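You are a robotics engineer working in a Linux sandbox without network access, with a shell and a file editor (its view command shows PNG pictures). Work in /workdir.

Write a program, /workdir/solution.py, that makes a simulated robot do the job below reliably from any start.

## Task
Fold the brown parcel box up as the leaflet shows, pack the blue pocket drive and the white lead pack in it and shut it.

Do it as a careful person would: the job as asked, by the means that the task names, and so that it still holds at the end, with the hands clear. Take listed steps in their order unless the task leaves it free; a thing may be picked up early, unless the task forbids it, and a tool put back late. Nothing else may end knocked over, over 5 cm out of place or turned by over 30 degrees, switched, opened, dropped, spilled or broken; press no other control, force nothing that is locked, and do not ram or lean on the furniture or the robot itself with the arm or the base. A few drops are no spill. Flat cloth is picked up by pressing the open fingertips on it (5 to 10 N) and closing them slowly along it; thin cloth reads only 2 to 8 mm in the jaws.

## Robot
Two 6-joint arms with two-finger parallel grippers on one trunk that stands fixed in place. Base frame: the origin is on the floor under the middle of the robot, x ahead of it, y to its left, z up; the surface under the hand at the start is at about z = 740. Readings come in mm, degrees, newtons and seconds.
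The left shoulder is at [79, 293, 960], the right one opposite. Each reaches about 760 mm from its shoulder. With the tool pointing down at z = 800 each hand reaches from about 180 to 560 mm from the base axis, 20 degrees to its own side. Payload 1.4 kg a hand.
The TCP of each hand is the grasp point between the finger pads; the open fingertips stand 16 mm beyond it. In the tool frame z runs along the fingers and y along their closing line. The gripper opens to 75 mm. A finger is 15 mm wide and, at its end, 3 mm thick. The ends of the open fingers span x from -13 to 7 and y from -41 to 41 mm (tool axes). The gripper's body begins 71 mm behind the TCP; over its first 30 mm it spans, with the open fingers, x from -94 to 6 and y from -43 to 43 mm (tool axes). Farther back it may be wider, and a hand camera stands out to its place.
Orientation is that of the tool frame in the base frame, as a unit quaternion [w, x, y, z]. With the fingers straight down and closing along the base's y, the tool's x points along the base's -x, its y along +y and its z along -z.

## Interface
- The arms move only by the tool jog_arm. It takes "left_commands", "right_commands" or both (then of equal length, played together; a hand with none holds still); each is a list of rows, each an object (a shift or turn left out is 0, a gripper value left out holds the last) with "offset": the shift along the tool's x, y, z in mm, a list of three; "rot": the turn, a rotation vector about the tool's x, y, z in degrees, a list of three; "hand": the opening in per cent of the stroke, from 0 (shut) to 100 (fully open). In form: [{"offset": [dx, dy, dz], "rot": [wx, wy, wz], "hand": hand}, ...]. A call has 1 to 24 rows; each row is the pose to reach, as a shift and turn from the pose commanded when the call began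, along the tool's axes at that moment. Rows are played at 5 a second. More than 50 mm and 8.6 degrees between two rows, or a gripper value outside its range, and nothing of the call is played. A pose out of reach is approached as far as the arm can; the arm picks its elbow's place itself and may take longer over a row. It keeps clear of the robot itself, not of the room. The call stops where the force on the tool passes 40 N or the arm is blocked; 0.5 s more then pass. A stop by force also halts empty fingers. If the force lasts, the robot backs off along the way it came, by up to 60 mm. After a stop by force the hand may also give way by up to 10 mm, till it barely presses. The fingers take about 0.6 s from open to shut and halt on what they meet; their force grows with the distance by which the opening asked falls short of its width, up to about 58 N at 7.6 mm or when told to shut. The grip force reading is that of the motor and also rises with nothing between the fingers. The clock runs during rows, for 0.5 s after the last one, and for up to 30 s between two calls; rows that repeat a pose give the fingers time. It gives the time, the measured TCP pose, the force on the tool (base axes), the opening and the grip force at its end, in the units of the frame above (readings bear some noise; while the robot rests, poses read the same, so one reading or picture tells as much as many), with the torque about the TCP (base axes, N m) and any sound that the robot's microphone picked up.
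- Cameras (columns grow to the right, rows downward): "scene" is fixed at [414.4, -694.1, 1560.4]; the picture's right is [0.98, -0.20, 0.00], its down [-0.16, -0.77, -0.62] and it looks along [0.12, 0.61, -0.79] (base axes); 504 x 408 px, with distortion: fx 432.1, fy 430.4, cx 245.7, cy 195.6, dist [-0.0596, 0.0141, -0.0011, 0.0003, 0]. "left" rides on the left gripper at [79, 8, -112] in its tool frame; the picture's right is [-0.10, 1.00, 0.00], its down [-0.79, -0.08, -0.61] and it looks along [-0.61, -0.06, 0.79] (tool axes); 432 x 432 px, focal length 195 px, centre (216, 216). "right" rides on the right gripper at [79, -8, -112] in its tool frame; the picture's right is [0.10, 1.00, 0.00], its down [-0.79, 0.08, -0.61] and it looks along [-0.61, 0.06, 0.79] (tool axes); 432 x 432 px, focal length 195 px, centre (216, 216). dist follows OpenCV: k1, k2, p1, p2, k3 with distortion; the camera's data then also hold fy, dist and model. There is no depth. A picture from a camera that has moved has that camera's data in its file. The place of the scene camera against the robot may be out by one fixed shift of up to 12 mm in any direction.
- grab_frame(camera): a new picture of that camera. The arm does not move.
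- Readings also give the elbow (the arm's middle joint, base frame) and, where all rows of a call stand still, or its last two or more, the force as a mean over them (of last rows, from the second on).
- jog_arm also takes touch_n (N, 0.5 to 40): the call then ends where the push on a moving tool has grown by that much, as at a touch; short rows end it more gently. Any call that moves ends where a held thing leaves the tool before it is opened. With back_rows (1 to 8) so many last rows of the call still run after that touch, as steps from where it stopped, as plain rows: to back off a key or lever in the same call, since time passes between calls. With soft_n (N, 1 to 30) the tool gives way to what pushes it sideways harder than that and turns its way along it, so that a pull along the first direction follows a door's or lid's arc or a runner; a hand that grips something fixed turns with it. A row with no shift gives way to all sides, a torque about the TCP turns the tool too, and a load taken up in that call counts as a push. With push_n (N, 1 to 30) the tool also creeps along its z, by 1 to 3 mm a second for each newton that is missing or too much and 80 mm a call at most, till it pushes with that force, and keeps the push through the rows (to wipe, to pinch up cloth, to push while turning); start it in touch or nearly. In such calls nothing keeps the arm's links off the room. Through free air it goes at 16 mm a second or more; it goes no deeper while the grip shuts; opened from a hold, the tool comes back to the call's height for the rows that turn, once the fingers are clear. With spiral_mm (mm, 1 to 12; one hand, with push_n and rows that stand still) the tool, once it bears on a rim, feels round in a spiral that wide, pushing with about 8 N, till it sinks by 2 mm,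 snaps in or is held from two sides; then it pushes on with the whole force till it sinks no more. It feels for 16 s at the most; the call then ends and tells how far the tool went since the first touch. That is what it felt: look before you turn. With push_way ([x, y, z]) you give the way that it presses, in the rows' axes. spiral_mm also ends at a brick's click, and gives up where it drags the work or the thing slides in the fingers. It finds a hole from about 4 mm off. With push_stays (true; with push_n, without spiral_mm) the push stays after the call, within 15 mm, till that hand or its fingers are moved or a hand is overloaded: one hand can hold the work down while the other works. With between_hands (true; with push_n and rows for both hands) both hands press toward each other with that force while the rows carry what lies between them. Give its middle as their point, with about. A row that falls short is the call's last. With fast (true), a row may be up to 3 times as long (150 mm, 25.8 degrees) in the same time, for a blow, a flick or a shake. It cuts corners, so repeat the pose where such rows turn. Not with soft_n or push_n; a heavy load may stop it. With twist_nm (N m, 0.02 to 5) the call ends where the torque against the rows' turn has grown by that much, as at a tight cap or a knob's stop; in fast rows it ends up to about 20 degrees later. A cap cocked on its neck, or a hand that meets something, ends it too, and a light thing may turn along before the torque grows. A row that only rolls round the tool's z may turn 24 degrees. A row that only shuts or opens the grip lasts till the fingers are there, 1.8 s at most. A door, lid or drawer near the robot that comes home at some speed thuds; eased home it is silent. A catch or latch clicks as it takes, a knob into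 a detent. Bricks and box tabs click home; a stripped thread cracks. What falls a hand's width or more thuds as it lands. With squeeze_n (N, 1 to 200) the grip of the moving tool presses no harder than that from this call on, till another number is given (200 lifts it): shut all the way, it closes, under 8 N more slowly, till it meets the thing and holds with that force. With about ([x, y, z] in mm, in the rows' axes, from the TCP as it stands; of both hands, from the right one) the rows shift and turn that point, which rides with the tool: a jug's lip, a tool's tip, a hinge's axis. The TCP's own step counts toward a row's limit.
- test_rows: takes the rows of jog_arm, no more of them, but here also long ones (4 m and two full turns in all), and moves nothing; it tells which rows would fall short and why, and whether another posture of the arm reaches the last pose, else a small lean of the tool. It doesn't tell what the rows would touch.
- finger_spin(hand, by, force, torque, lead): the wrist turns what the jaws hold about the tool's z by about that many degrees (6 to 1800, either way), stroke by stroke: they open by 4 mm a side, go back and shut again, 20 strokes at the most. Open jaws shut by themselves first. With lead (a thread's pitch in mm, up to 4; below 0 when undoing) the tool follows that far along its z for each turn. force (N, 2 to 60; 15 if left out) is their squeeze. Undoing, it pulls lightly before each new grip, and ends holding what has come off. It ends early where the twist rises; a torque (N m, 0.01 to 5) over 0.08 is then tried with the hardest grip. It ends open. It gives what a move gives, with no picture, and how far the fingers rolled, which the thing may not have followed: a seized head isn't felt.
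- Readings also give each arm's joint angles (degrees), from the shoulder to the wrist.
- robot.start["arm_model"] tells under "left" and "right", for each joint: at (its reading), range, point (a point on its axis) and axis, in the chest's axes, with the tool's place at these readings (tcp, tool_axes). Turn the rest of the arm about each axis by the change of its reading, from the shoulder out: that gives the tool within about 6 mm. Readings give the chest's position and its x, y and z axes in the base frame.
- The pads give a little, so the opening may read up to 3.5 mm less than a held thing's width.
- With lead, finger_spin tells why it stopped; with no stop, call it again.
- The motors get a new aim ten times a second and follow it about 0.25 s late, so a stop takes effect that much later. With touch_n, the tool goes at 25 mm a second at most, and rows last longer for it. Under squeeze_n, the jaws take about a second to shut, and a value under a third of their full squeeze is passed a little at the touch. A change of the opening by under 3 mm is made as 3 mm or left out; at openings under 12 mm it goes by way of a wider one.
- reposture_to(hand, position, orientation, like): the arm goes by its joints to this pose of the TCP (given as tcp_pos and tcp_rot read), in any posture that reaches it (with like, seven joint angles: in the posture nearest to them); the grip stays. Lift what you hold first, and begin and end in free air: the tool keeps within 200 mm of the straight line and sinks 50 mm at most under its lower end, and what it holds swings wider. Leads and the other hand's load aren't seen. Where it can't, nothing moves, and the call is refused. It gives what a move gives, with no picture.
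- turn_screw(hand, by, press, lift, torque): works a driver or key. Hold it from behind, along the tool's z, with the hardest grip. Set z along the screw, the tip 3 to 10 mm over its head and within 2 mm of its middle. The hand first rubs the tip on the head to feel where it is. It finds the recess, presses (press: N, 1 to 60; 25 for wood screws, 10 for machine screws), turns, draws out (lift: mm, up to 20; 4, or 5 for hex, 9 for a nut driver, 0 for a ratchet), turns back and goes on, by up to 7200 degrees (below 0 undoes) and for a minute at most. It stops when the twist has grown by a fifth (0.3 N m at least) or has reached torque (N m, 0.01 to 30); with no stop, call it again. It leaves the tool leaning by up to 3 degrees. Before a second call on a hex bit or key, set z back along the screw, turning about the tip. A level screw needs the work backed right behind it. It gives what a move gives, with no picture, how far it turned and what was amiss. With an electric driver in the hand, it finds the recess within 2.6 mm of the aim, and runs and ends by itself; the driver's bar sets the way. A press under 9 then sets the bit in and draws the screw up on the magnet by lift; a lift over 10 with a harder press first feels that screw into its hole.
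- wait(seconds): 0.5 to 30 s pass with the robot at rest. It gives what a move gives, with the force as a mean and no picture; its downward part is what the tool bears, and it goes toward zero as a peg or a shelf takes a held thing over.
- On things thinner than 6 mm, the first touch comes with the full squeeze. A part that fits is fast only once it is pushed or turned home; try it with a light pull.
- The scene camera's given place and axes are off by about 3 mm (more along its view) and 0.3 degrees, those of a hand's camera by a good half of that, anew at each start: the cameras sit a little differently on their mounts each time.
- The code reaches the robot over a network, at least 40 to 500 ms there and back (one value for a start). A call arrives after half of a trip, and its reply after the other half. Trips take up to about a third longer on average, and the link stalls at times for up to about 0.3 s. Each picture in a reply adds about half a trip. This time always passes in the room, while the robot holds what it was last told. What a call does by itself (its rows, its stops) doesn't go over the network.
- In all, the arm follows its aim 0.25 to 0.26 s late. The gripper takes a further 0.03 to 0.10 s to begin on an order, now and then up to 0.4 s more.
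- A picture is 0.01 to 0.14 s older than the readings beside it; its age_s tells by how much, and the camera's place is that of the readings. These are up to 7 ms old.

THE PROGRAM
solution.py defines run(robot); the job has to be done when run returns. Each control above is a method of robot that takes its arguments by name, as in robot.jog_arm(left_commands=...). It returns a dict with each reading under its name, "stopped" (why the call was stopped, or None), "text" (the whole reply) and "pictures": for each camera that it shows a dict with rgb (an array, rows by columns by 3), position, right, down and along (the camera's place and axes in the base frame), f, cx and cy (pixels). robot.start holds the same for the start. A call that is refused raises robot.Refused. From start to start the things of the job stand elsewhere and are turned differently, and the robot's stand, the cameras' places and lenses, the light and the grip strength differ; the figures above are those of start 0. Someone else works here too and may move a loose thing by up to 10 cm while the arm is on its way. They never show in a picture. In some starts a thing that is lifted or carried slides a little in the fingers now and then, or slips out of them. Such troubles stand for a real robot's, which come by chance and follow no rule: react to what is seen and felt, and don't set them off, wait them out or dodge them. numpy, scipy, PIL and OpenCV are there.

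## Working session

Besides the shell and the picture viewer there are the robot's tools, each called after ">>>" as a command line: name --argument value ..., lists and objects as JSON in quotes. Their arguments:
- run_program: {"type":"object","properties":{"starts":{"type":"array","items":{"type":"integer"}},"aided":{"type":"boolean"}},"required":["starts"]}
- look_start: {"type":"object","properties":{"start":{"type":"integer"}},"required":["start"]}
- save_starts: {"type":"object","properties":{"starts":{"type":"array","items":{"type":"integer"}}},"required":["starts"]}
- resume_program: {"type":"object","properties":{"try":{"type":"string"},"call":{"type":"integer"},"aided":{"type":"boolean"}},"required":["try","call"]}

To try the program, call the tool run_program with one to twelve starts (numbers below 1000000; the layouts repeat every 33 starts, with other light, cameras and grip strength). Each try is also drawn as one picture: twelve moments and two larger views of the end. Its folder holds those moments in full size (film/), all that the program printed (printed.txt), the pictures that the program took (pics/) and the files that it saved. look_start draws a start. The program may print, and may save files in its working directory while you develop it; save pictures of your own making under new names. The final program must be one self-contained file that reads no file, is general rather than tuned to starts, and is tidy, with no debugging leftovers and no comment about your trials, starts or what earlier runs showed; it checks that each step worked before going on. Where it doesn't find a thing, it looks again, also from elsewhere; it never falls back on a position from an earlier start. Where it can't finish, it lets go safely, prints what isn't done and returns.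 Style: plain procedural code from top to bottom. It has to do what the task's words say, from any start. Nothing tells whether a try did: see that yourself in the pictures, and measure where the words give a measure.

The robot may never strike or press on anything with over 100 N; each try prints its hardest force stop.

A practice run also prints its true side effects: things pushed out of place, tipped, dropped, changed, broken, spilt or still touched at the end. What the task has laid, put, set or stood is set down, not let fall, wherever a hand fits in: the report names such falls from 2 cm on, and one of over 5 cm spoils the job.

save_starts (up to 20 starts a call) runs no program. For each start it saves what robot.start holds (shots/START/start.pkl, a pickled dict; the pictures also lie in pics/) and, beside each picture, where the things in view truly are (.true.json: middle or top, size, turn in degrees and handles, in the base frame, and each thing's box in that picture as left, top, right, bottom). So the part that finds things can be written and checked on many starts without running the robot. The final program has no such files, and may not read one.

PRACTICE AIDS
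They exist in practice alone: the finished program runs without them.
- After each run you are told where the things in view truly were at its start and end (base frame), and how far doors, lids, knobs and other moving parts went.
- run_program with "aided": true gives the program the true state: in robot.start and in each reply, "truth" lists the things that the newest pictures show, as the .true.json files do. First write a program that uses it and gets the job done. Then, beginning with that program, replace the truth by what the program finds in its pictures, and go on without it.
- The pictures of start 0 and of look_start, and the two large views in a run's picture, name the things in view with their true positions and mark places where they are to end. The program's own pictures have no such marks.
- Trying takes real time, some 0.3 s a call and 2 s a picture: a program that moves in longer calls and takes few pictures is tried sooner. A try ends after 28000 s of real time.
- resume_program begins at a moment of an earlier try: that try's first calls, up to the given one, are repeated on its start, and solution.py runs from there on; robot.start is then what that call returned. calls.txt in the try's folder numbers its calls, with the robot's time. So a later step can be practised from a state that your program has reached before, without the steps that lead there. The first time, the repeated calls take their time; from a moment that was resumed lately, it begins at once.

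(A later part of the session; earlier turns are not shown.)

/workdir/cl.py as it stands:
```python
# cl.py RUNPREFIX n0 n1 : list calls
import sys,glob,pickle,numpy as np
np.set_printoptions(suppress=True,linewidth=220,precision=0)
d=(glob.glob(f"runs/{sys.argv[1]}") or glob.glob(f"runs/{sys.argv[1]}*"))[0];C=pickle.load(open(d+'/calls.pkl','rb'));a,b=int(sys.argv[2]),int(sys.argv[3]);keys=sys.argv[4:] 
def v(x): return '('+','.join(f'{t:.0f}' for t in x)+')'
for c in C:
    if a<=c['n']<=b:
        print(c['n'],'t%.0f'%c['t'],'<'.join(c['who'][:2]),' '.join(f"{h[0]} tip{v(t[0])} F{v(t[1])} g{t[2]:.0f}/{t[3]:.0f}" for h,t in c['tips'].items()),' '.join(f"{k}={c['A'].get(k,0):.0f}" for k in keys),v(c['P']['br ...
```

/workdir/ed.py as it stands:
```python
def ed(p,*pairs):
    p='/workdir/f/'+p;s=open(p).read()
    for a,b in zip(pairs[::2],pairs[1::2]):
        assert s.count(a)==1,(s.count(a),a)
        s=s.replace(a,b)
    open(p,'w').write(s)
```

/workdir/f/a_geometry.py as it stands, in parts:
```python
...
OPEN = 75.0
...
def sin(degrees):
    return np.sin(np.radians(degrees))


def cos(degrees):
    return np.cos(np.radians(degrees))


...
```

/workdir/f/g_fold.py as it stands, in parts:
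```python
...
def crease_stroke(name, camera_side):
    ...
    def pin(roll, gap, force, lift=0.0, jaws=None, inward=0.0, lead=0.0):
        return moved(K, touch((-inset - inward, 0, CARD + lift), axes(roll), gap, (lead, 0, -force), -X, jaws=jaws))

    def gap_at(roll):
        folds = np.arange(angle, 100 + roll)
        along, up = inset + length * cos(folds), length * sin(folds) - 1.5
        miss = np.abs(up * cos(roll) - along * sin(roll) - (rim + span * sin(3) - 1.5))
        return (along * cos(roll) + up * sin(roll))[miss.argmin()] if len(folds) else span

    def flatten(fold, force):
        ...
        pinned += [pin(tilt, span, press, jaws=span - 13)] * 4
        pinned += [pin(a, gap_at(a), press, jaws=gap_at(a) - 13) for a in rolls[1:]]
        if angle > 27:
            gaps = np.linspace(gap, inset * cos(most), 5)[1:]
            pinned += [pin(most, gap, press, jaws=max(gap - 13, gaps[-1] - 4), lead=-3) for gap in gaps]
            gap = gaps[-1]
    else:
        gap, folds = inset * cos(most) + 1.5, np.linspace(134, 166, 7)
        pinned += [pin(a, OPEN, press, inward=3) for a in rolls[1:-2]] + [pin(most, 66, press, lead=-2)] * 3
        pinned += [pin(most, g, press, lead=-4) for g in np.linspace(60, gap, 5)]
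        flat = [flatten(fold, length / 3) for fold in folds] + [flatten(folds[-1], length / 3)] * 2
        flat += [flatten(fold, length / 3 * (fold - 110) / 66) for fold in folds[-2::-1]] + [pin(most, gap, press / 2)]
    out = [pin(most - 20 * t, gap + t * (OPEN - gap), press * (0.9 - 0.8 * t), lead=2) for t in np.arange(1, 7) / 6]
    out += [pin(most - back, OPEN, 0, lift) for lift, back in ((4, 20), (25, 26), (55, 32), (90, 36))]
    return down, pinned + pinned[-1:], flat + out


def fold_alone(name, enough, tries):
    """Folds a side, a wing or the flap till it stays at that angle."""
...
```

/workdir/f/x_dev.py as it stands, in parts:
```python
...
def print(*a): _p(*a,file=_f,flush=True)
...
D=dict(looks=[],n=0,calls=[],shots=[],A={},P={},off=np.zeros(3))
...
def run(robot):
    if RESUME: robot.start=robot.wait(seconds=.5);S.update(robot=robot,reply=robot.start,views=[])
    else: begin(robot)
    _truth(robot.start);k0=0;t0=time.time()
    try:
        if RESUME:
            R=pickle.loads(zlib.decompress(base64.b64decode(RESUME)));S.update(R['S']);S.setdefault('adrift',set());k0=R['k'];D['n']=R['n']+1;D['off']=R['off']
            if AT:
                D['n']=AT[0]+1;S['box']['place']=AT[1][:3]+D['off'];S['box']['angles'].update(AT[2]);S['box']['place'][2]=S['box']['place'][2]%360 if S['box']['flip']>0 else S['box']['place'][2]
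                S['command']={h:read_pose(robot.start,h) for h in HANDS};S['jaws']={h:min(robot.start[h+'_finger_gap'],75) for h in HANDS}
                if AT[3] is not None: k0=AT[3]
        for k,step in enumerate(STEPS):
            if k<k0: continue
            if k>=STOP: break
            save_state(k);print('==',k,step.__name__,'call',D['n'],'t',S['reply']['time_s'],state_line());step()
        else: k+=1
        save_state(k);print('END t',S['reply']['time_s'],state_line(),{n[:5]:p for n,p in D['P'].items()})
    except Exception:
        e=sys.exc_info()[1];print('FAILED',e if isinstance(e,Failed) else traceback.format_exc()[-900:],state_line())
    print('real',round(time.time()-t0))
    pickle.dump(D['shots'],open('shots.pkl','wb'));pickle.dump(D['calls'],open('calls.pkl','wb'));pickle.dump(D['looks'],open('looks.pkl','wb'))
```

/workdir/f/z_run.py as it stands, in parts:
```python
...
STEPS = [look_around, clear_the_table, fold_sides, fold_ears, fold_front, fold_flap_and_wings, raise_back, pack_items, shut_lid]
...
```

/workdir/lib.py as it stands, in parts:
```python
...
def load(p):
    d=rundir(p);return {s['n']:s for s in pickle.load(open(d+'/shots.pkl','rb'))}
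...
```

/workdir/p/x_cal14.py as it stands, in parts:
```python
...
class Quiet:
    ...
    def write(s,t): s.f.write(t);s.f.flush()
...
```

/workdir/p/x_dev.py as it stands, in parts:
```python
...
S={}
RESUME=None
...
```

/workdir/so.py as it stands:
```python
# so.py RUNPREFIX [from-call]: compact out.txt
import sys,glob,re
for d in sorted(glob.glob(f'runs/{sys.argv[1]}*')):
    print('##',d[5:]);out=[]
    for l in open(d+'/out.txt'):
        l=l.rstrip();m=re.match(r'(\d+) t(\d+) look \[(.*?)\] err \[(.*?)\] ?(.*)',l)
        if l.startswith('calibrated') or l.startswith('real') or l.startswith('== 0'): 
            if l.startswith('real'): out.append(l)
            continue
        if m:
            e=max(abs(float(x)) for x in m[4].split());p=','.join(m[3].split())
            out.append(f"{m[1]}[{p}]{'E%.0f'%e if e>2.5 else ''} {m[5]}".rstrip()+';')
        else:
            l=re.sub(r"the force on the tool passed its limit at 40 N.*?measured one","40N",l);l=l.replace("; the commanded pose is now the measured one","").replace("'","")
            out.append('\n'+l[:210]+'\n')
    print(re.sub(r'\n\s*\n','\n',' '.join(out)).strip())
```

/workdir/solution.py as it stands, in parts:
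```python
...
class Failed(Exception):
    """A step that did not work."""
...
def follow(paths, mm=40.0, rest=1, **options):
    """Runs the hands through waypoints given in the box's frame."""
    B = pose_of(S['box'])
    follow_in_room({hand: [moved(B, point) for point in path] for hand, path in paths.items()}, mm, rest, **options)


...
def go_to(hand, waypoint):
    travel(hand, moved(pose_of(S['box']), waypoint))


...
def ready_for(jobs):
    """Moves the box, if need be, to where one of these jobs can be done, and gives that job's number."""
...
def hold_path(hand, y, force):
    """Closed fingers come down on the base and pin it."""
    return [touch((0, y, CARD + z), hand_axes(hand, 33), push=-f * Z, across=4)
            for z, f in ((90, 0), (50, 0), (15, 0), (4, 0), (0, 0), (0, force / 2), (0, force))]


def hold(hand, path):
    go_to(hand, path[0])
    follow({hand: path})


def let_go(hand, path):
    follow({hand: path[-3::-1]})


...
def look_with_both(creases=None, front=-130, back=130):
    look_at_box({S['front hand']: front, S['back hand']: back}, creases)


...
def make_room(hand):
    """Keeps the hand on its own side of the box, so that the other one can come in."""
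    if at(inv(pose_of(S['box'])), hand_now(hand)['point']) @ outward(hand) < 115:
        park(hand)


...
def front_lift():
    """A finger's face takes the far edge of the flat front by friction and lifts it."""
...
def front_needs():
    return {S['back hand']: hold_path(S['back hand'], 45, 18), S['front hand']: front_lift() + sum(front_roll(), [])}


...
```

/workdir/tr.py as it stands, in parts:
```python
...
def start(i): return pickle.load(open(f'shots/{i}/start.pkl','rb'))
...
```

```bash
cd /workdir; python3 so.py 057_start14 | tail -22; python3 cl.py 057_start14 308 400 front top inner side+ side- "front ear+" "front ear-" | grep -v "travel\|rise\|anchor" | cut -c1-220; cat p/x_front.py
```

```text
## 057_start14
== 1 clear_the_table call 49 t 117.6
== 2 fold_sides call 49 t 117.6
 51[453,-99,189] s-=-1(0); 58[400,-87,191]; 68[402,-87,190] s-=15(15); 76[392,-89,192] s-=27(24); 84[393,-88,192] s-=52(50); 92[394,-87,192] s-=72(71) fe-=3(-1) be-=-1(-1); 102[393,-87,192] s-=80(80) fe-=-1(0) be-=1(0); 112[388,-91,193] s-=84(83) fe-=-2(-1) be-=-1(-2); 114[388,-92,193] s+=-0(0); 122[384,-92,194] s+=8(8); 130[388,-94,193] s+=19(19); 138[393,-92,193] s+=31(30); 146[398,-91,193] s+=60(58); 
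  !! 152 [act:1122, fold_alone:1125] [stopped in row 8 (right hand): the held thing left the tool]
Folding the side+: a call was refused (row 1 steps farther than a row can; nothing moved).
 157[435,-85,191] s+=72(71) fe+=-2(-1) be+=-1(-1); 165[404,-97,186]; 177[408,-96,185] s+=80(79) fe+=-0(-0) be+=-0(-0); 189[408,-95,185] s+=83(83) fe+=-1(-1) be+=-1(-1); 
== 3 fold_ears call 189 t 447.0 be-:-2 s+:83 s-:81
 193[407,-94,186] fe+=-1(-1) s+=84(83); 207[407,-94,186] fe+=76(77) s+=84(83); 220[407,-94,186] fe+=81(80) s+=84(83); 223[407,-94,186] fe-=-1(-1) s-=82(81); 236[406,-94,186] fe-=81(79) s-=84(83); 239[406,-94,186] be+=-1(-1) s+=84(83); 252[407,-94,186] be+=75(76) s+=84(83); 265[408,-94,186] be+=80(81) s+=84(83); 269[408,-94,186] be-=-1(-1) s-=84(83); 282[409,-95,186] be-=76(78) s-=84(83); 295[411,-95,186] be-=77(81) s-=84(83); 308[412,-96,187] be-=78(82) s-=84(83); 
== 4 fold_front call 308 t 675.9 be+:81 be-:82 fe+:80 fe-:79 s+:83 s-:83
 312[412,-96,187] F=2(0) I=-1(0); 324[413,-96,187] F=2(0) I=-3(0); 336[413,-96,187] F=3(0) I=-4(0); 348[413,-96,187] F=11(8) I=-5(0); 366[382,-56,183] F=51(51) T=25(10) I=55(70); 
385 t862 LOOK FAILED [382 -56 183] err [0.3 1.6 0.5] F=45(15) T=30(16) I=50(80)
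398 t888 LOOK FAILED [379 -61 185] err [-3.  -3.7  2.4] F=45(15) T=30(16) I=50(80) s+=84(79) fe+=81(80) be+=80(80) s-=84(80) fe-=81(77) be-=78(82)
Locking the front wall: the box was not made out.
400 t888 LOOK FAILED [379 -61 185] err [-3.  -3.7  2.4] F=45(15) T=30(16) I=50(80)
 415[382,-56,183] F=13(15) T=32(16) I=65(80) s+=80(79) fe+=78(80) be+=80(80) s-=81(80) fe-=77(77) be-=79(82); 
432 t968 LOOK FAILED [382 -56 183] err [-1.   2.3  0.6] F=45(14) T=30(16) I=50(83)
445 t994 LOOK FAILED [382 -56 183] err [-1.   2.3  0.6] F=45(14) T=30(16) I=50(83) s+=80(78) fe+=78(80) be+=80(80) s-=81(82) fe-=77(79) be-=79(81)
Locking the front wall: the box was not made out.
FAILED Locking the front wall did not work B5 be+:80 be-:81 F14 fe+:80 fe-:79 I83 L-2 s+:78 s-:82 T16
 real 1137
314 t685 hold:1140<lift:1310 r tip(2,46,4) F(-2,-0,16) g13/5 front=0 top=-0 inner=0 side+=83 side-=83 front ear+=80 front ear-=79 (416,-92,-173,1,0)
316 t695 lift:1312<fold_front:1339 l tip(7,-170,83) F(-1,0,-2) g75/0 front=0 top=0 inner=0 side+=83 side-=83 front ear+=80 front ear-=79 (417,-92,-173,1,0)
317 t696 lift:1312<fold_front:1339 l tip(8,-171,104) F(-0,-0,-0) g75/0 front=0 top=0 inner=0 side+=83 side-=83 front ear+=80 front ear-=79 (417,-92,-173,1,0)
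318 t698 let_go:1144<lift:1314 r tip(1,40,98) F(-0,1,-2) g0/19 front=0 top=0 inner=0 side+=83 side-=83 front ear+=80 front ear-=79 (417,-92,-173,1,0)
326 t712 hold:1140<lift:1310 r tip(3,46,4) F(1,-1,19) g19/5 front=0 top=0 inner=0 side+=83 side-=83 front ear+=80 front ear-=79 (417,-92,-173,1,0)
328 t722 lift:1312<fold_front:1339 l tip(6,-170,83) F(-3,3,-2) g75/0 front=0 top=0 inner=0 side+=83 side-=83 front ear+=80 front ear-=79 (417,-93,-173,1,0)
329 t723 lift:1312<fold_front:1339 l tip(7,-171,103) F(-1,-0,-2) g75/0 front=0 top=0 inner=0 side+=83 side-=83 front ear+=80 front ear-=79 (417,-93,-173,1,0)
330 t725 let_go:1144<lift:1314 r tip(1,40,97) F(0,1,-2) g0/0 front=0 top=0 inner=0 side+=83 side-=83 front ear+=80 front ear-=79 (418,-92,-173,1,0)
338 t738 hold:1140<lift:1310 r tip(2,44,4) F(1,-0,17) g19/5 front=0 top=0 inner=0 side+=83 side-=83 front ear+=80 front ear-=79 (417,-93,-173,1,0)
340 t748 lift:1312<fold_front:1339 l tip(6,-170,82) F(1,-0,-2) g75/0 front=8 top=-0 inner=0 side+=83 side-=83 front ear+=80 front ear-=78 (417,-93,-173,1,0)
341 t749 lift:1312<fold_front:1339 l tip(8,-171,103) F(-1,1,-1) g75/0 front=8 top=-0 inner=0 side+=83 side-=83 front ear+=80 front ear-=78 (417,-93,-173,1,0)
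342 t751 let_go:1144<lift:1314 r tip(-1,40,96) F(0,0,-2) g0/4 front=8 top=-0 inner=0 side+=83 side-=83 front ear+=80 front ear-=78 (417,-93,-173,1,0)
350 t765 hold:1140<roll:1326 r tip(2,45,4) F(2,2,18) g19/6 front=9 top=-0 inner=0 side+=83 side-=83 front ear+=80 front ear-=78 (417,-93,-173,1,0)
352 t774 roll:1330<fold_front:1340 l tip(6,-95,74) F(4,-4,2) g60/0 front=84 top=24 inner=12 side+=80 side-=79 front ear+=88 front ear-=88 (417,-94,-173,1,0)
353 t778 roll:1330<fold_front:1340 l tip(5,-70,36) F(2,-1,5) g55/1 front=91 top=29 inner=73 side+=81 side-=81 front ear+=94 front ear-=94 (417,-94,-173,1,0)
354 t783 roll:1331<fold_front:1340 l tip(6,-70,14) F(5,-9,4) g22/20 front=90 top=40 inner=119 side+=86 side-=86 front ear+=90 front ear-=90 (417,-94,-173,1,0)
355 t788 roll:1332<fold_front:1340 l tip(4,-83,1) F(-2,7,4) g8/53 front=90 top=59 inner=121 side+=88 side-=88 front ear+=90 front ear-=90 (417,-93,-173,1,0)
356 t792 roll:1332<fold_front:1340 l tip(3,-58,70) F(-5,6,-9) g46/7 front=66 top=22 inner=92 side+=86 side-=86 front ear+=86 front ear-=86 (418,-94,-173,28,19)
359 t798 roll:1334<fold_front:1340 l tip(2,-67,86) F(-4,6,-11) g43/51 front=55 top=2 inner=116 side+=88 side-=88 front ear+=86 front ear-=86 (417,-90,-173,35,25)
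360 t800 let_go:1144<roll:1337 r tip(1,40,97) F(-0,-0,-2) g0/2 front=60 top=2 inner=116 side+=89 side-=89 front ear+=94 front ear-=94 (403,-70,-174,46,23)
370 t820 hold:1140<roll:1326 r tip(2,44,4) F(0,1,18) g0/6 front=50 top=10 inner=70 side+=83 side-=83 front ear+=82 front ear-=82 (386,-53,-177,1,0)
372 t829 roll:1330<fold_front:1340 l tip(9,-95,70) F(3,-2,-0) g60/0 front=50 top=10 inner=70 side+=83 side-=83 front ear+=82 front ear-=82 (386,-53,-177,1,0)
373 t833 roll:1330<fold_front:1340 l tip(9,-100,22) F(2,-7,3) g55/2 front=6 top=32 inner=103 side+=83 side-=83 front ear+=80 front ear-=79 (386,-53,-177,1,0)
374 t837 roll:1331<fold_front:1340 l tip(12,-75,9) F(-3,1,-1) g27/0 front=9 top=35 inner=143 side+=83 side-=82 front ear+=80 front ear-=79 (386,-54,-177,1,0)
375 t843 roll:1332<fold_front:1340 l tip(11,-92,2) F(-2,5,5) g0/40 front=1 top=16 inner=80 side+=79 side-=80 front ear+=80 front ear-=77 (386,-54,-177,1,0)
376 t846 roll:1332<fold_front:1340 l tip(10,-61,76) F(-0,1,-1) g45/0 front=15 top=16 inner=80 side+=79 side-=80 front ear+=80 front ear-=77 (386,-54,-177,1,0)
378 t851 roll:1334<fold_front:1340 l tip(11,-76,89) F(-0,0,-0) g0/38 front=15 top=16 inner=80 side+=79 side-=80 front ear+=80 front ear-=77 (386,-54,-177,1,0)
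379 t854 let_go:1144<roll:1337 r tip(-1,40,97) F(0,1,-3) g0/0 front=15 top=16 inner=80 side+=79 side-=80 front ear+=80 front ear-=77 (386,-53,-177,1,0)
def ydir(t): return np.array([0,-np.cos(np.radians(t)),np.sin(np.radians(t))])
def chainpt(a1,a2,s):
    t=a1+2*a2;h1=np.array([0,-81.6,1.5]);h2=h1+49*ydir(a1);h3=h2+6.7*ydir(a1+a2)
    return h1,(h2+h3)/2,h3+s*ydir(t)+1.5*ydir(t-90),t
def moment(a): return .0068*min(a,9+.44*(a-9))
def statics(p,h1,h2,m1,m2):
    A=np.array([[(p-h)[2],-(p-h)[1]] for h in (h1,h2)])/1000
    w=.004;f=np.linalg.solve(A.T@A+w*w*np.eye(2),A.T@[m1,m2]);return np.array([0,*f])
def faxes(lean): return turn(X,lean)@tool_axes(-Z,X)
def front_lift(h,x=8):
    B=box_true();R=faxes(12);e=np.array([x,-184,0.]);P=lambda p:fpose(B,p,R,75,-Y,-2);off=(-2,np.sign(R[:,1]@-Y)*37.5,TIP)
    tgo(h,P(e-Y*9+Z*60),100)
    path(h,B,[(P(e-Y*9+Z*z),75,-Z*f) for z,f in ((20,0),(5,0),(0,3))]);rep('down',h,B,off)
    path(h,B,[(P(e),75,-Z*3+Y*f) for f in (0,3,6)],hold=2);rep('edge',h,B,off)
    pts=[]
    for a in (0,1,2,4,7,10,14,18,22,26,30):
        p=chainpt(a,a/3,46.7)[2];pts.append((P(p+X*x),75,Y*(5 if a<12 else 4)+Z*min(a/4,1.5)))
    path(h,B,pts);rep('lifted',h,B,off)
    path(h,B,[(P(p+X*x-Y*d+Z*z),75,O) for d,z in ((5,-5),(25,-12),(45,-12))]);rep('free',h,B,off)
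def front_roll(h,x=8):
    B=box_true();a0=angles_true()['front'];pts=[]
    def pt(a1,a2,lean,s=32,gap=None,k=1):
        h1,h2,p,t=chainpt(a1,a2,s);c=p
        if t<90: c=chainpt(a1,a2,46.7)[2];p=c-Z*14
        f=statics(c,h1,h2,moment(a1)*min(1,(a1-a0)/20),moment(a2))*k
        f=f+unit(h1-c)*np.interp(t,[60,110],[4,0])*k
        p=p+X*x-Y*(np.interp(t,[90,120],[2,0]));p[2]=max(p[2],7)
        if gap is None: gap=0
        elif gap=='wall':
            gap=(p[1]+83.1)/np.cos(np.radians(lean));f=Z*moment(a2)/s*1000*np.cos(np.radians(t))
        return fpose(B,p,faxes(lean),gap,Y,-2),gap,f
    def rp(tag):
        off=(-2,np.sign(faxes(0)[:,1]@Y)*S['grip'][h]*.375,TIP);rep(tag,h,B,off);print('    want',at(inv(B)@pts[-1][0],off).round(1),round(pts[-1][1],1),pts[-1][2].round(1))
    T=pt(a0,1,25)[0];sh=lambda v:frame(B[:3,:3]@v)
    tgo(h,sh(-Y*15+Z*30)@T,0);path(h,B,[(sh(-Y*12)@T,0,O)],mm=8)
    pts=[pt(a0,0,25)]*2+[pt(a,max(0,a-a0)/2.4,25,gap=np.interp(a,[30,54],[0,60])) for a in np.linspace(a0,54,11)];path(h,B,pts);rp('t90')
    pts=[pt(a,b,25,gap=60) for a,b in zip(np.linspace(60,82,7),np.linspace(20,32,7))];path(h,B,pts);rp('t150')
    pts=[pt(83,b,25,gap=60) for b in np.linspace(35,50,6)];path(h,B,pts);rp('t183')
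    pts=[pt(85,b,l,gap=55) for b,l in zip(np.linspace(52,60,4),np.linspace(24,20,4))];path(h,B,pts);rp('t205')
    pts=[pt(88,b,l,gap='wall') for b,l in zip(np.linspace(62,70,4),np.linspace(19,15,4))];path(h,B,pts,squeeze_n=30);rp('t228')
    pts=[pt(90,b,l,s,gap='wall') for b,l,s in zip(np.linspace(72,84,6),np.linspace(13,0,6),np.linspace(33,38,6))];path(h,B,pts,hold=3);rp('t258')
    def low(gap,z,lean=0,f=0): return fpose(B,(x,-83.1+gap,z),faxes(lean),gap,Y,-2),gap,-Z*f
    pts=[low(g,z,0,f) for g,z,f in ((22,12,2),(27,9,4),(28,6,6),(28,4,8),(28,4,2))];path(h,B,pts,hold=2);rp('low')
    pts=[low(g,4.5) for g in np.linspace(25,9.7,4)];pts[-1]=(pts[-1][0],0,O);path(h,B,pts,hold=5,squeeze_n=200);rp('squeeze');print(S['last']['left_grasp_force'])
    pts=[low(g,5) for g in (20,30,45,60)];path(h,B,pts,hold=2);rp('open')
    path(h,B,[(sh(Z*70)@pts[-1][0],60,O)]);rp('up')
```

```bash
cd /workdir; cat runs/031*/out.txt | cut -c1-230 | head -40; cat runs/034*/out.txt | cut -c1-230 | head -30
```

```text
158 t90 l tip [   8.1 -112.9   79.9] cmd [   6.9 -107.8   82.4] F [-3.6 -0.9  0.3] gap 60.3 (409.0, -83.0, 741.0, 176.0, 0) {'inner': 10.0, 'top': 17.5, 'bear+': 84.3, 'bear-': 83.8, 'front': 59.3, 'fear+': 83.3, 'side+': 82.4, 's
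    want [   8.  -114.8   79.6] 60.0 [ 0.   3.1 -1.4]
159 t150 l tip [  8.6 -58.8  76.9] cmd [  6.7 -53.5  77. ] F [ 1.6 -4.5  3.1] gap 60.3 (409.0, -83.0, 741.0, 176.0, 0) {'top': 28.2, 'inner': 14.6, 'front': 91.1, 'bear+': 84.3, 'bear-': 83.8, 'fear+': 94.8, 'fear-': 101.8, 'side+
    want [  8.  -60.   75.3] 60 [ 0.   3.1 -2.2]
160 t183 l tip [  8.4 -48.   57. ] cmd [  7.2 -50.8  49.8] F [ 2.7 -3.   6.3] gap 60.5 (409.0, -83.0, 741.0, 176.0, 0) {'top': 60.3, 'inner': 19.8, 'front': 91.2, 'fear+': 98.7, 'bear+': 84.3, 'bear-': 83.8, 'fear-': 103.6, 'side+
    want [  8.  -51.   54.9] 60 [ 0.   2.3 -5.1]
161 t205 l tip [  8.3 -48.8  43.1] cmd [  7.2 -53.6  33.8] F [ 2.8 -3.5  8.9] gap 54.5 (409.0, -83.0, 741.0, 176.0, 0) {'top': 61.2, 'front': 90.8, 'inner': 48.2, 'fear+': 96.2, 'bear+': 84.3, 'bear-': 83.8, 'fear-': 96.1, 'side+'
    want [  8.  -50.7  42. ] 55 [ 0.   1.7 -7.1]
162 t228 l tip [  8.1 -55.5  28.2] cmd [  7.9 -60.   23.5] F [ 2.5 -1.9  6. ] gap 29.5 (409.0, -83.0, 741.0, 176.0, 0) {'top': 89.2, 'inner': 50.2, 'front': 87.7, 'fear+': 89.4, 'bear+': 84.3, 'fear-': 89.5, 'bear-': 83.8, 'side+'
    want [  8.  -54.6  30.2] 29.5 [-0.  -0.  -5.1]
163 t258 l tip [  8.  -63.8  18.4] cmd [  7.7 -65.6  12.8] F [ 2.1 -4.7  9.2] gap 19.4 (409.0, -83.0, 741.0, 176.0, 0) {'inner': 69.3, 'front': 88.8, 'top': 91.8, 'fear+': 89.7, 'bear+': 84.3, 'fear-': 89.5, 'bear-': 83.8, 'side+'
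    want [  8.  -65.6  14.3] 17.5 [-0.  -0.  -1.6]
164 low l tip [  7.8 -55.1   2.2] cmd [  7.6 -55.3   2. ] F [ 3.5 -4.8  1.1] gap 26.8 (409.0, -83.0, 741.0, 176.0, 0) {'inner': 63.5, 'front': 88.7, 'top': 95.3, 'fear+': 89.5, 'bear+': 84.3, 'fear-': 89.5, 'bear-': 83.8, 'side+':
    want [  8.  -55.1   4. ] 28 [-0. -0. -2.]
165 squeeze l tip [  7.2 -78.3   3.1] cmd [  8.2 -77.9   4.6] F [-4.5  2.7  0. ] gap 8.8 (409.0, -83.0, 741.0, 176.0, 0) {'front': 90.0, 'inner': 110.5, 'top': 69.6, 'fear+': 89.6, 'bear+': 84.3, 'fear-': 89.6, 'bear-': 83.8, 'sid
    want [  8.  -78.2   4.5] 0 [0. 0. 0.]
20.7
166 open l tip [  8.1 -28.    4.8] cmd [  8.2 -22.7   5.1] F [-0.9 -1.5  1.4] gap 60.5 (409.0, -83.0, 741.0, 176.0, 0) {'front': 80.2, 'inner': 58.7, 'top': 52.3, 'fear+': 88.2, 'bear+': 84.3, 'bear-': 83.8, 'fear-': 89.6, 'side+'
    want [  8.  -23.1   5. ] 60 [-0. -0. -0.]
167 up l tip [  9.5 -26.   71.9] cmd [  8.2 -22.7  75.1] F [-5.7  3.4 -1.2] gap 60.3 (409.0, -84.0, 741.0, 176.0, 0) {'inner': 57.1, 'bear-': 83.8, 'bear+': 84.3, 'top': 50.6, 'front': 51.2, 'fear+': 83.7, 'fear-': 89.6, 'side-': 
    want [  8.  -23.1   5. ] 60 [-0. -0. -0.]
172 up l tip [  9.2 -60.   73.7] cmd [  9.5 -59.8  76.1] F [-6.8  5.4 -0.7] gap 45.2 (410.0, -83.0, 741.0, 176.0, 0) {'top': 75.2, 'inner': 103.7, 'bear+': 84.3, 'bear-': 83.8, 'front': 89.6, 'fear+': 89.6, 'side+': 88.5, 'side-':
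   grip 0.1 [-74.18   2.57]
  !! 668.9 ['heard: click, click']
174 5 l tip [  7.8 -75.7  51.6] cmd [  6.3 -76.8  47.8] F [-3.8  3.3  8.2] gap 0.0 (410.0, -83.0, 741.0, 176.0, 0) {'top': 80.9, 'inner': 98.1, 'front': 89.5, 'fear+': 89.6, 'bear+': 84.3, 'bear-': 83.8, 'side+': 88.8, 'side-': 89
   grip 33.5 [-74.12   1.93]
175 10 l tip [  7.8 -76.1  50.5] cmd [  4.5 -77.9  41.7] F [ 1.7 -0.9 13.5] gap 0.0 (410.0, -83.0, 741.0, 176.0, 0) {'top': 80.9, 'inner': 98.1, 'front': 89.5, 'fear+': 89.6, 'bear+': 84.3, 'bear-': 83.8, 'side+': 88.8, 'side-': 8
   grip 33.7 [-74.12   1.93]
176 15 l tip [  8.4 -75.5  48.9] cmd [  2.6 -79.2  36.5] F [-2.9  2.7 17.5] gap 0.0 (410.0, -83.0, 741.0, 176.0, 0) {'top': 87.4, 'inner': 91.7, 'front': 89.6, 'fear+': 89.6, 'bear+': 84.3, 'bear-': 83.8, 'side+': 89.1, 'side-': 8
   grip 33.6 [-74.12   1.16]
177 20 l tip [  8.4 -75.8  47.3] cmd [  0.8 -80.4  31.3] F [ 1.5 -2.1 21.9] gap 0.0 (410.0, -83.0, 741.0, 176.0, 0) {'top': 91.5, 'inner': 87.7, 'front': 89.7, 'fear+': 89.6, 'bear+': 84.3, 'bear-': 83.8, 'side+': 89.4, 'side-': 8
   grip 33.2 [-74.2    0.67]
178 28 l tip [ 10.  -77.6  44.3] cmd [ -2.  -82.5  23.1] F [-1.5  1.  29.4] gap 0.0 (410.0, -83.0, 741.0, 176.0, 0) {'top': 94.7, 'inner': 85.6, 'front': 89.8, 'fear+': 89.6, 'bear+': 84.3, 'bear-': 83.8, 'side+': 89.8, 'side-': 8
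   grip 33.1 [-75.18   0.27]
179 up l tip [ 11.6 -73.9  86.2] cmd [  8.2 -75.6  90.1] F [-2.8  0.9 -1.6] gap 0.0 (410.0, -83.0, 741.0, 176.0, 0) {'top': 93.5, 'bear+': 84.3, 'bear-': 83.8, 'inner': 85.7, 'front': 89.4, 'fear+': 89.6, 'side+': 89.8, 'side-': 8
   grip 33.1 [-74.21   0.47]
```

```bash
cd /workdir; cat f/c_vision.py; cat ed.py
```

```text
# ---------------------------------------------------------------- seeing

def new_view(picture):
    """A picture with its camera's pose and a mask for each colour, told apart from the table's own hue."""
    rgb = picture['rgb'].astype(np.float32)
    light = np.log(cv2.GaussianBlur(rgb, (0, 0), 0.7) + 4)
    red, blue, bright = light[..., 0] - light[..., 1], light[..., 2] - light[..., 1], light[..., 1]
    top = (red < -0.25) & (np.abs(blue) < 0.25) & (bright > 4)
    usual = [np.median(part[top]) for part in (red, blue, bright)] if top.sum() > 500 else (-0.36, 0.0, 4.8)
    red, blue, bright = red - usual[0], blue - usual[1], bright - usual[2]
    white = (np.abs(red - 0.33) < 0.17) & (np.abs(blue) < 0.18) & (bright > 0.15)
    green = (blue < -0.17) & (red < 0.3) & (bright > -0.3)
    drive = ((blue > 0.22) & (red < 0.35) & (bright > -1.5)).astype(np.uint8)
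    for patch in cv2.findContours(drive, cv2.RETR_EXTERNAL, cv2.CHAIN_APPROX_SIMPLE)[0]:
        cv2.fillConvexPoly(drive, cv2.convexHull(patch), 1)
    shade = np.clip(-bright, 0.2, 1.2)
    brown = (red > 0.42) & (blue < -0.14) & (red - blue > 0.64) & (bright > -1.35)
    orange = (red > 0.6 + 0.16 * shade) | (blue < -0.4 - 0.35 * shade)
    masks = dict(table=(np.abs(red) < 0.16) & (np.abs(blue) < 0.16) & (bright > -1.1),
                 card=brown & ~orange, floor=brown & (red > 0.8),
                 blue=drive, white=(white | green) & (drive == 0))
    u, _, vt = np.linalg.svd(np.column_stack([picture['right'], picture['down'], picture['along']]))
    lens = {key: picture[key] for key in ('f', 'fy', 'cx', 'cy', 'dist') if key in picture}
    return dict(lens, rgb=rgb, bright=bright, pose=frame(picture['position'], u @ vt),
                **{name: mask.astype(np.float32) for name, mask in masks.items()})


def pixels(view, points):
    """Pixel places of points given in the camera's frame."""
    depth = np.maximum(points[..., 2], 1.0)
    x, y = points[..., 0] / depth, points[..., 1] / depth
    if 'dist' in view:
        k1, k2, p1, p2, k3 = view['dist']
        r = np.minimum(x * x + y * y, 1.5)
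        g = 1 + k1 * r + k2 * r**2 + k3 * r**3
        x, y = x * g + 2 * p1 * x * y + p2 * (r + 2 * x * x), y * g + p1 * (r + 2 * y * y) + 2 * p2 * x * y
    return np.stack([view['f'] * x + view['cx'], view.get('fy', view['f']) * y + view['cy']], -1)


def sample(image, uv):
    """The image's values at rows of pixel places; 0 outside it."""
    if uv.size == 0:
        return np.zeros(uv.shape[:-1] + image.shape[2:], np.float32)
    uv = np.clip(uv, -9, 9999).astype(np.float32)
    return cv2.remap(image, uv[..., 0], uv[..., 1], cv2.INTER_LINEAR, borderMode=cv2.BORDER_CONSTANT)


CELL = 4.0
CORNER = np.array([60.0, -840.0])
CELLS = (220, 360)


def top_view(views, colour, height=0.0):
    """Which cells of the table show that colour in one of the views."""
    cells = CORNER + CELL * lattice(range(CELLS[0]), range(CELLS[1]))
    points = np.column_stack([cells, np.full(len(cells), TABLE + height)]).reshape(*CELLS, 3)
    return np.max([sample(view[colour], pixels(view, at(inv(view['pose']), points))) for view in views], 0)


def find_anywhere(views, thing):
    """The place where the flat thing's shape best matches its colour, seen from above, and how well (to 1)."""
    own, table = top_view(views, thing['colour'], thing['thick']), top_view(views, 'table', thing['thick'])
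    offsets = lattice(*[around(360 if thing['angles'] else 80, CELL)] * 2)
    size, best = int(np.sqrt(len(offsets))), (-np.inf, None)
    for heading in range(0, 360 if thing['angles'] else 180, 5):
        cell = np.clip(offsets @ turn(Z, heading)[:2, :2] * 2 + 700, 0, 1399).astype(int)
        shape = (thing['chart'][cell[:, 1], cell[:, 0]] < 255).astype(np.float32).reshape(size, size)
        ring = cv2.dilate(shape, np.ones((9, 9))) - shape
        shape, ring = shape / shape.sum(), ring / ring.sum()
        score = (cv2.filter2D(own, -1, shape - ring, borderType=cv2.BORDER_CONSTANT)
                 + cv2.filter2D(table, -1, ring - shape, borderType=cv2.BORDER_CONSTANT)) / 2
        peak = np.unravel_index(score.argmax(), CELLS)
        if score[peak] > best[0]:
            best = (score[peak], np.array([*(CORNER + CELL * np.array(peak)), heading]))
    return best[1], best[0]


def outline_in(view, thing, V, frames):
    """The edge points with nothing of the thing behind them: which, where on their panels, pixels and normals."""
    def seen(points):
        return pixels(view, at(V, placed(frames, thing['owner'], points)))

    points, normals = thing['points'], thing['normals']
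    middle = seen(points)
    across = unit((seen(points + np.cross(Z, normals)) - middle)[:, ::-1] * (1, -1))
    across *= np.sign(dot(seen(points + normals) - middle, across))[:, None]
    points = points + np.outer(np.sign(dot(seen(points + Z) - middle, across)), Z) * thing['thick'] / 2
    uv, ahead = seen(points), at(V, placed(frames, thing['owner'], points))
    beside = ahead + np.pad(across, ((0, 0), (0, 1))) * ahead[:, 2:] * 2.5 / view['f']
    clear = cast(thing, frames, inv(V)[:3, 3], beside @ V[:3, :3], range(len(frames)))[1] < 0
    keep = clear & (ahead[:, 2] > 20) & (uv > 6).all(1) & (uv < np.array(view['bright'].shape[::-1]) - 7).all(1)
    return np.nonzero(keep)[0], points[keep], uv[keep], across[keep]


def edges_near(view, colour, uv, across, reach):
    """How many pixels off each point that colour gives way to the background, and whether it does at all."""
    steps = np.arange(-reach - 3, reach + 3.01, 0.5)
    line = uv[:, None] + steps[:, None] * across[:, None]
    own, rgb = sample(view[colour], line), sample(view['rgb'], line)
    beyond = 1 - own if colour == 'card' and reach < 6 else sample(view['table'], line)
    inside = np.maximum(own[:, :-12], own[:, 2:-10])
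    outside = np.maximum(beyond[:, 12:], beyond[:, 10:-2])
    hue = rgb - rgb.mean(-1, keepdims=True)
    change = np.linalg.norm(hue[:, 4:-8] - hue[:, 8:-4], axis=-1)
    score = change * (inside > 0.6) * (outside > 0.6) * (1 - 0.5 * np.abs(steps[6:-6]) / reach)
    best, rows = score.argmax(1), np.arange(len(uv))
    window = hue[rows[:, None], best[:, None] + np.arange(13)]
    first, last = window[:, :3].mean(1, keepdims=True), window[:, -3:].mean(1, keepdims=True)
    share = np.clip(dot(window - last, first - last) / (dot(first - last, first - last) + 1e-6), 0, 1)
    return steps[best] + (share.sum(1) - 0.5) / 2, score[rows, best] > 3


def search_place(views, thing, reach, swing):
    """Shifts the thing to where its outline best parts its colour from the table's, in ever finer steps."""
    frames = panel_frames(thing, thing['angles'])
    while reach > 4:
        step = max(reach / 8, 2.0)
        shifts = lattice(around(reach, step), around(reach, step), around(swing, max(swing / 6, 0.7)))
        poses = on_table(thing['place'] + shifts, thing['flip'])
        score = -np.linalg.norm(shifts * (1, 1, 3), axis=1) / reach
        for view in views:
            which = outline_in(view, thing, inv(view['pose']) @ pose_of(thing), frames)[0][::2]
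            V = inv(view['pose']) @ poses
            for side in (1, -1):
                points = thing['points'][which] + side * (step + 1) * thing['normals'][which]
                ahead = placed(frames, thing['owner'][which], points) @ V[:, :3, :3].transpose(0, 2, 1) + V[:, None, :3, 3]
                score += side * sample(view['table'] + view['floor'] - view[thing['colour']], pixels(view, ahead)).sum(1)
        thing['place'] = thing['place'] + shifts[score.argmax()]
        reach, swing = reach / 5, swing / 4


def search_crease(views, box, name, low, high):
    """Sets a crease to the angle that best explains where card is seen and how its faces are shaded."""
    names = list(box['panels'])
    moving = [names.index(name)]
    moving += [k for k in range(len(names)) if box['panels'][names[k]][0] == name]
    moving += [k for k in range(len(names)) if box['panels'][names[k]][0] in [names[m] for m in moving[1:]]]
    angles, step = np.linspace(low, high, min(21, int(high - low) + 2), retstep=True)
    choices = [panel_frames(box, {**box['angles'], name: angle}) for angle in angles]
    cost = 0.01 * (angles - box['angles'][name])**2
    for view in views:
        row, column = np.nonzero((view['card'] + view['table'] + view['floor'])[::2, ::2])
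        card, bright = view['card'][::2, ::2][row, column] > 0, view['bright'][::2, ::2][row, column]
        C = inv(pose_of(box)) @ view['pose']
        rays = np.column_stack([2 * column - view['cx'], 2 * row - view['cy'], 0 * row + view['f']]) @ C[:3, :3].T
        near = np.max([cast(box, frames, C[:3, 3], rays, moving)[1] for frames in choices[::2]], 0) >= 0
        rays, card, bright = rays[near], card[near], bright[near]
        behind, fixed = cast(box, choices[0], C[:3, 3], rays, set(range(len(names))) - set(moving))
        for i, frames in enumerate(choices):
            depth, face = cast(box, frames, C[:3, 3], rays, moving)
            face = np.where(depth < behind, face, fixed) + 1
            shade = np.bincount(face, bright * card) / (np.bincount(face, card) + 1e-6)
            unlike = np.minimum(((bright - shade[face]) / 0.4)**2, 0.7)
            cost[i] += np.where(card == (face > 0), unlike * card, 1.0).sum()
    box['angles'][name] = angles[cost.argmin()]
    if step > 1.5:
        search_crease(views, box, name, box['angles'][name] - step, box['angles'][name] + step)


def fit_outline(views, thing, reaches, loose=None, place_spread=20.0, camera_spread=(0.12, 0.6)):
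    """Fits the thing's place, the loose creases (name: spread) and the cameras' errors to the edges in the views.

    Gives the share of the outline that lies where it should, the thing's pose in each camera, and the slopes."""
    names = list(loose or {})
    n = 3 + len(names)
    spread = np.concatenate([np.array([1, 1, 0.4]) * place_spread, [loose[name] for name in names],
                             np.tile(np.repeat(camera_spread, 3), len(views))])
    place, angles = thing['place'], thing['angles']

    def state(x):
        x = x * spread
        B = on_table(place + x[:3], thing['flip'])
        bent = {**angles, **{name: angles[name] + change for name, change in zip(names, x[3:n])}}
        cameras = [frame(e[3:], turn(e[:3])) @ inv(view['pose']) @ B for view, e in zip(views, x[n:].reshape(-1, 6))]
        return place + x[:3], bent, panel_frames(thing, bent), cameras

    def misfit(x):
        _, _, frames, cameras = state(x)
        errors = [dot(pixels(view, at(V, placed(frames, owner, points))) - found, across)
                  for view, V, (owner, points, found, across) in zip(views, cameras, matches)]
        errors = np.concatenate(errors) / soft
        return np.concatenate([np.sign(errors) * np.sqrt(np.log1p(errors**2)) * soft, x * 0.7])

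    x = np.zeros(len(spread))
    for reach in reaches:
        _, _, frames, cameras = state(x)
        matches, soft, right, wrong = [], max(reach / 5, 0.7), 0, 0
        for view, V in zip(views, cameras):
            which, points, uv, across = outline_in(view, thing, V, frames)
            off, found = edges_near(view, thing['colour'], uv, across, reach)
            matches.append((thing['owner'][which][found], points[found], (uv + off[:, None] * across)[found], across[found]))
            beside = uv[:, None] + np.array([[-3.0], [3.0]]) * across[:, None]
            astray = (sample(view['table'], beside)[:, 0] > 0.5) | (sample(view[thing['colour']], beside)[:, 1] > 0.5)
            right, wrong = right + (found & (np.abs(off) < 2)).sum(), wrong + (astray & ~found).sum()
        result = least_squares(misfit, x, max_nfev=5)
        x = result.x
    thing['place'], thing['angles'], _, cameras = state(x)
    return right / (right + wrong + 5), cameras, result.jac / spread
def ed(p,*pairs):
    p='/workdir/f/'+p;s=open(p).read()
    for a,b in zip(pairs[::2],pairs[1::2]):
        assert s.count(a)==1,(s.count(a),a)
        s=s.replace(a,b)
    open(p,'w').write(s)
```

```bash
cd /workdir
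python3 - <<'E'
from ed import ed
ed('g_fold.py','''    def gap_at(roll):
        folds = np.arange(angle, 100 + roll)
        along, up = inset + length * cos(folds), length * sin(folds) - 1.5
        miss = np.abs(up * cos(roll) - along * sin(roll) - (rim + span * sin(3) - 1.5))
        return (along * cos(roll) + up * sin(roll))[miss.argmin()] if len(folds) else span
''','''    def gap_at(roll, overlap=rim - span * sin(tilt)):
        """The opening at which the panel's edge lies that far up the outer finger."""
        return min(inset * cos(roll) + np.sqrt(max(length**2 - (overlap + inset * sin(roll))**2, 0)), OPEN)
''','''        pinned += [pin(a, OPEN, press, inward=3) for a in rolls[1:-2]] + [pin(most, 66, press, lead=-2)] * 3
        pinned += [pin(most, g, press, lead=-4) for g in np.linspace(60, gap, 5)]
''','''        pinned += [pin(a, gap_at(a, 12), press, lead=-a / 16) for a in rolls[1:]]
        pinned += [pin(most, g, press, lead=-4) for g in np.linspace(gap_at(most, 12), gap, 5)]
''')
E
cat > f/x_e3.py <<'E'
def exp():
    fold_alone('wing+',86,4);fold_alone('wing-',86,7)
STEPS[2]=exp
E
python3 cl.py 061 286 300 wing+ | cut -c1-150; python3 mk.py res=058_start0:2 at=165 stop=3 extra=e3 >/dev/null; grep -n "^29[0-9] " runs/061_start0/calls.txt | cut -c1-120; ls runs/061_start0
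```

```text
286 t584 rise:635<view_from:703 r tip(92,218,106) F(-0,-1,-2) g74/0 wing+=33 (400,-104,175,2,0)
287 t584 anchor:599<travel:606  wing+=33 (400,-104,175,2,0)
288 t586 travel:615<view_from:704 r tip(-1,261,111) F(2,-1,-0) g74/0 wing+=33 (400,-104,175,2,0)
290 t588 travel:615<go_to:619 r tip(82,222,77) F(-2,-1,-0) g74/0 wing+=33 (400,-104,175,2,0)
291 t591 act:1129<fold_alone:1134 r tip(90,217,-2) F(-2,1,10) g74/0 wing+=33 (400,-104,175,2,0)
292 t595 act:1130<fold_alone:1134 r tip(57,217,4) F(-1,-1,22) g18/0 wing+=134 (400,-104,175,2,0)
293 t598 act:1131<fold_alone:1134 r tip(86,218,88) F(0,0,-2) g75/0 wing+=67 (400,-104,175,2,0)
294 t599 rise:635<view_from:703 r tip(89,217,104) F(0,1,-1) g75/0 wing+=67 (400,-104,175,2,0)
295 t600 anchor:599<travel:606  wing+=67 (400,-104,175,2,0)
296 t602 travel:615<view_from:704 r tip(0,260,110) F(5,-1,0) g75/0 wing+=67 (400,-104,175,2,0)
298 t604 travel:615<go_to:619 r tip(64,220,94) F(-0,-0,1) g75/0 wing+=67 (400,-104,175,2,0)
299 t607 act:1129<fold_alone:1134 r tip(73,217,-2) F(0,1,14) g75/0 wing+=67 (400,-104,175,2,0)
300 t611 act:1130<fold_alone:1134 r tip(46,217,10) F(6,-1,23) g39/0 wing+=67 (400,-104,175,2,0)
290:290 588.3 s jog_arm
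291:291 590.7 s jog_arm
292:292 595.3 s jog_arm
293:293 598.3 s jog_arm
294:294 599.4 s jog_arm
295:295 600.2 s reposture_to
296:296 601.8 s jog_arm
297:297 601.9 s grab_frame
298:298 604.0 s jog_arm
299:299 606.6 s jog_arm
calls.pkl
calls.txt
film
film.png
looks.pkl
out.txt
pics
printed.txt
shots.pkl
solution.py
state2.pkl
```

```bash
cd /workdir; cat > mk.py <<'E'
# mk.py [final] [stop=K] [res=RUNDIR:K[:CALL[:STEP]],...] [extra=NAME]: build solution.py from f/
import sys,glob,pickle,zlib,base64,py_compile,re
a=dict(x.split('=') if '=' in x else (x,1) for x in sys.argv[1:])
parts=[p for p in sorted(glob.glob('/workdir/f/*.py')) if '/x_' not in p]
s='\n\n\n'.join(open(p).read().rstrip() for p in parts)+'\n'
if 'final' not in a:
    RS=[]
    for spec in a['res'].split(',') if 'res' in a else []:
        d,k,*more=spec.split(':');d=(glob.glob(f'/workdir/runs/{d}') or glob.glob(f'/workdir/runs/{d}*'))[0]
        raw=open(f'{d}/state{k}.pkl','rb').read();st=pickle.loads(raw);AT=None;t=st['t'];n=st['n']
        if more:
            n=int(more[0]);c=[c for c in pickle.load(open(d+'/calls.pkl','rb')) if c['n']<=n][-1];t=c['t']
            AT=(n,c['P']['brown parcel box'].tolist(),{k:float(v) for k,v in c['A'].items()},int(more[1]) if more[1:] else None)
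        print('resume',d.split('/')[-1],'call',n,'t',t,[l for l in open(d+'/calls.txt') if l.startswith(f"{n} ")])
        RS.append((t,base64.b64encode(zlib.compress(raw)).decode(),AT))
    s+='\n\n'+open('/workdir/f/x_dev.py').read()+f"\nSTOP={a.get('stop',99)}\nRESUMES={RS!r}\n"
    if 'extra' in a: s+=open(f"/workdir/f/x_{a['extra']}.py").read()
open('/workdir/solution.py','w').write(s);py_compile.compile('/workdir/solution.py',doraise=True)
E
python3 - <<'E'
from ed import ed
ed('x_dev.py','''    if RESUME: robot.start=''','''    RESUME,AT=min(RESUMES,key=lambda r:abs(r[0]-robot.start['time_s']))[1:] if RESUMES else (None,None)
    if RESUME: robot.start=''',"S['box']['place']=AT[1][:3]+D['off'];S['box']['angles'].update(AT[2])","S['box']['place']=np.array(AT[1][:3])+D['off'];S['box']['angles'].update({k:v for k,v in AT[2].items() if k in S['box']['angles']})")
E
cat > f/x_e4.py <<'E'
def exp_w():
    fold_alone('wing+',86,4);fold_alone('wing-',86,7)
STEPS[2]=exp_w
def exp():
    box, front, back = S['box'], S['front hand'], S['back hand']
    pin = hold_path(back, 45, 18)
    look_with_both({'front': (-2, 30)}, -160)
    ready_for([front_needs()]);make_room(front);hold(back,pin)
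    P=front_lift();go_to(front,P[0])
    for a,b in ((0,3),(3,4),(4,6),(6,9),(9,12),(12,14),(14,16),(16,18),(18,20),(20,24)): follow({front:P[a:b]})
    let_go(back,pin);raise Failed('end')
STEPS[4]=exp
E
python3 mk.py res=061_start0:2:297,057_start14:4 stop=5 extra=e4; sed -i 's/fold_alone(.wing-.,86,7)$/fold_alone("wing-",86,7);raise Failed("end")/' f/x_e4.py;  python3 mk.py res=061_start0:2:297,057_start14:4 stop=5 extra=e4 >/dev/null
```

```text
resume 061_start0 call 297 t 601.8 ['297 601.9 s grab_frame\n']
resume 057_start14 call 308 t 675.9 ['308 676.2 s grab_frame\n']
```

>>> resume_program --try "061_start0" --call 297 --aided true

```text
start 0: the program ran to its end; ended at 690 s after 47 calls; force stops 1, the hardest at 40 N; side effects: none; picture: runs/062_start0/film.png
truly, at the start (base frame, mm): brown parcel box middle [527.0, -114.0, 741.0], turned 167.0 degrees; blue pocket drive middle [673.0, 95.0, 748.0], turned -155.0 degrees; brown parcel box inside top [527.0, -115.0, 743.0], turned 167.0 degrees; white lead pack middle [490.0, 202.0, 750.0], turned -130.0 degrees; brown parcel box lid flap middle [460.0, -410.0, 741.0], turned to 0.0 degrees (shut 90.0, open 0.0); brown parcel box right front ear middle [445.0, 15.0, 741.0], turned to -0.0 degrees (shut 90.0, open 0.0); brown parcel box right lid wing middle [385.0, -297.0, 741.0], turned to 0.0 degrees (shut 90.0, open 0.0); brown parcel box inner wall middle [562.0, 44.0, 741.0], turned to 0.0 degrees (shut 90.0, open 0.0); brown parcel box lid middle [482.0, -316.0, 741.0], turned to 0.0 degrees (shut 90.0, open 0.0); brown parcel box wall top middle [556.0, 17.0, 741.0], turned to -0.0 degrees (shut 90.0, open 0.0); brown parcel box front wall middle [550.0, -10.0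, 741.0], turned to -0.0 degrees (shut 90.0, open 0.0); brown parcel box right side middle [421.0, -90.0, 741.0], turned to 0.0 degrees (shut 90.0, open 0.0); brown parcel box left lid wing middle [577.0, -340.0, 741.0], turned to 0.0 degrees (shut 90.0, open 0.0); brown parcel box right back ear middle [398.0, -193.0, 741.0], turned to 0.0 degrees (shut 90.0, open 0.0); brown parcel box back wall middle [504.0, -217.0, 741.0], turned to -0.0 degrees (shut 90.0, open 0.0); brown parcel box left front ear middle [656.0, -33.0, 741.0], turned to -0.0 degrees (shut 90.0, open 0.0)
truly, at the end (base frame, mm): brown parcel box middle [389.0, -98.0, 742.0], turned 174.0 degrees; blue pocket drive middle [673.0, 95.0, 748.0], turned -155.0 degrees; brown parcel box inside top [389.0, -100.0, 743.0], turned 174.0 degrees; white lead pack middle [490.0, 202.0, 750.0], turned -130.0 degrees; brown parcel box lid flap middle [357.0, -394.0, 756.0], turned to 47.7 degrees (shut 90.0, open 0.0); brown parcel box lid middle [367.0, -304.0, 741.0], turned to 0.0 degrees (shut 90.0, open 0.0); brown parcel box right lid wing middle [285.0, -299.0, 760.0], turned to 84.3 degrees (shut 90.0, open 0.0); brown parcel box left lid wing middle [447.0, -316.0, 760.0], turned to 86.0 degrees (shut 90.0, open 0.0); brown parcel box back wall middle [378.0, -204.0, 742.0], turned to -0.0 degrees (shut 90.0, open 0.0); brown parcel box right back ear middle [291.0, -194.0, 766.0], turned to -0.1 degrees (shut 90.0, open 0.0); brown parcel box left back ear middle [466.0, -213.0, 766.0], turned to -0.9 degrees (shut 90.0, open 0.0); brown parcel box right side middle [302.0, -89.0, 766.0], turned to 81.8 degrees (shut 90.0, open 0.0); brown parcel box left side middle [477.0, -108.0, 766.0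], turned to 80.0 degrees (shut 90.0, open 0.0); brown parcel box front wall middle [401.0, 7.0, 742.0], turned to 0.1 degrees (shut 90.0, open 0.0); brown parcel box right front ear middle [314.0, 18.0, 766.0], turned to -0.1 degrees (shut 90.0, open 0.0); brown parcel box inner wall middle [407.0, 62.0, 742.0], turned to -0.1 degrees (shut 90.0, open 0.0)
truly, parts that move: brown parcel box lid flap turns from 90 (shut) to 0 (open) degrees: 0 at the start, 0 to 97.5 on the way, 47.7 at the end; brown parcel box right front ear turns from 90 (shut) to 0 (open) degrees: -0 at the start, -1.1 to 0.4 on the way, -0.1 at the end; brown parcel box right lid wing turns from 90 (shut) to 0 (open) degrees: 0 at the start, 0 to 133.7 on the way, 84.3 at the end; brown parcel box inner wall turns from 90 (shut) to 0 (open) degrees: 0 at the start, -0.1 to 0 on the way, -0.1 at the end; brown parcel box lid turns from 90 (shut) to 0 (open) degrees: 0 at the start, -0.2 to 0.3 on the way, 0 at the end; brown parcel box wall top turns from 90 (shut) to 0 (open) degrees: -0 at the start, -0.1 to -0 on the way, -0.1 at the end; brown parcel box front wall turns from 90 (shut) to 0 (open) degrees: -0 at the start, -0 to 0.7 on the way, 0.1 at the end; brown parcel box right side turns from 90 (shut) to 0 (open) degrees: 0 at the start, 0 to 128.9 on the way, 81.8 at the end
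```

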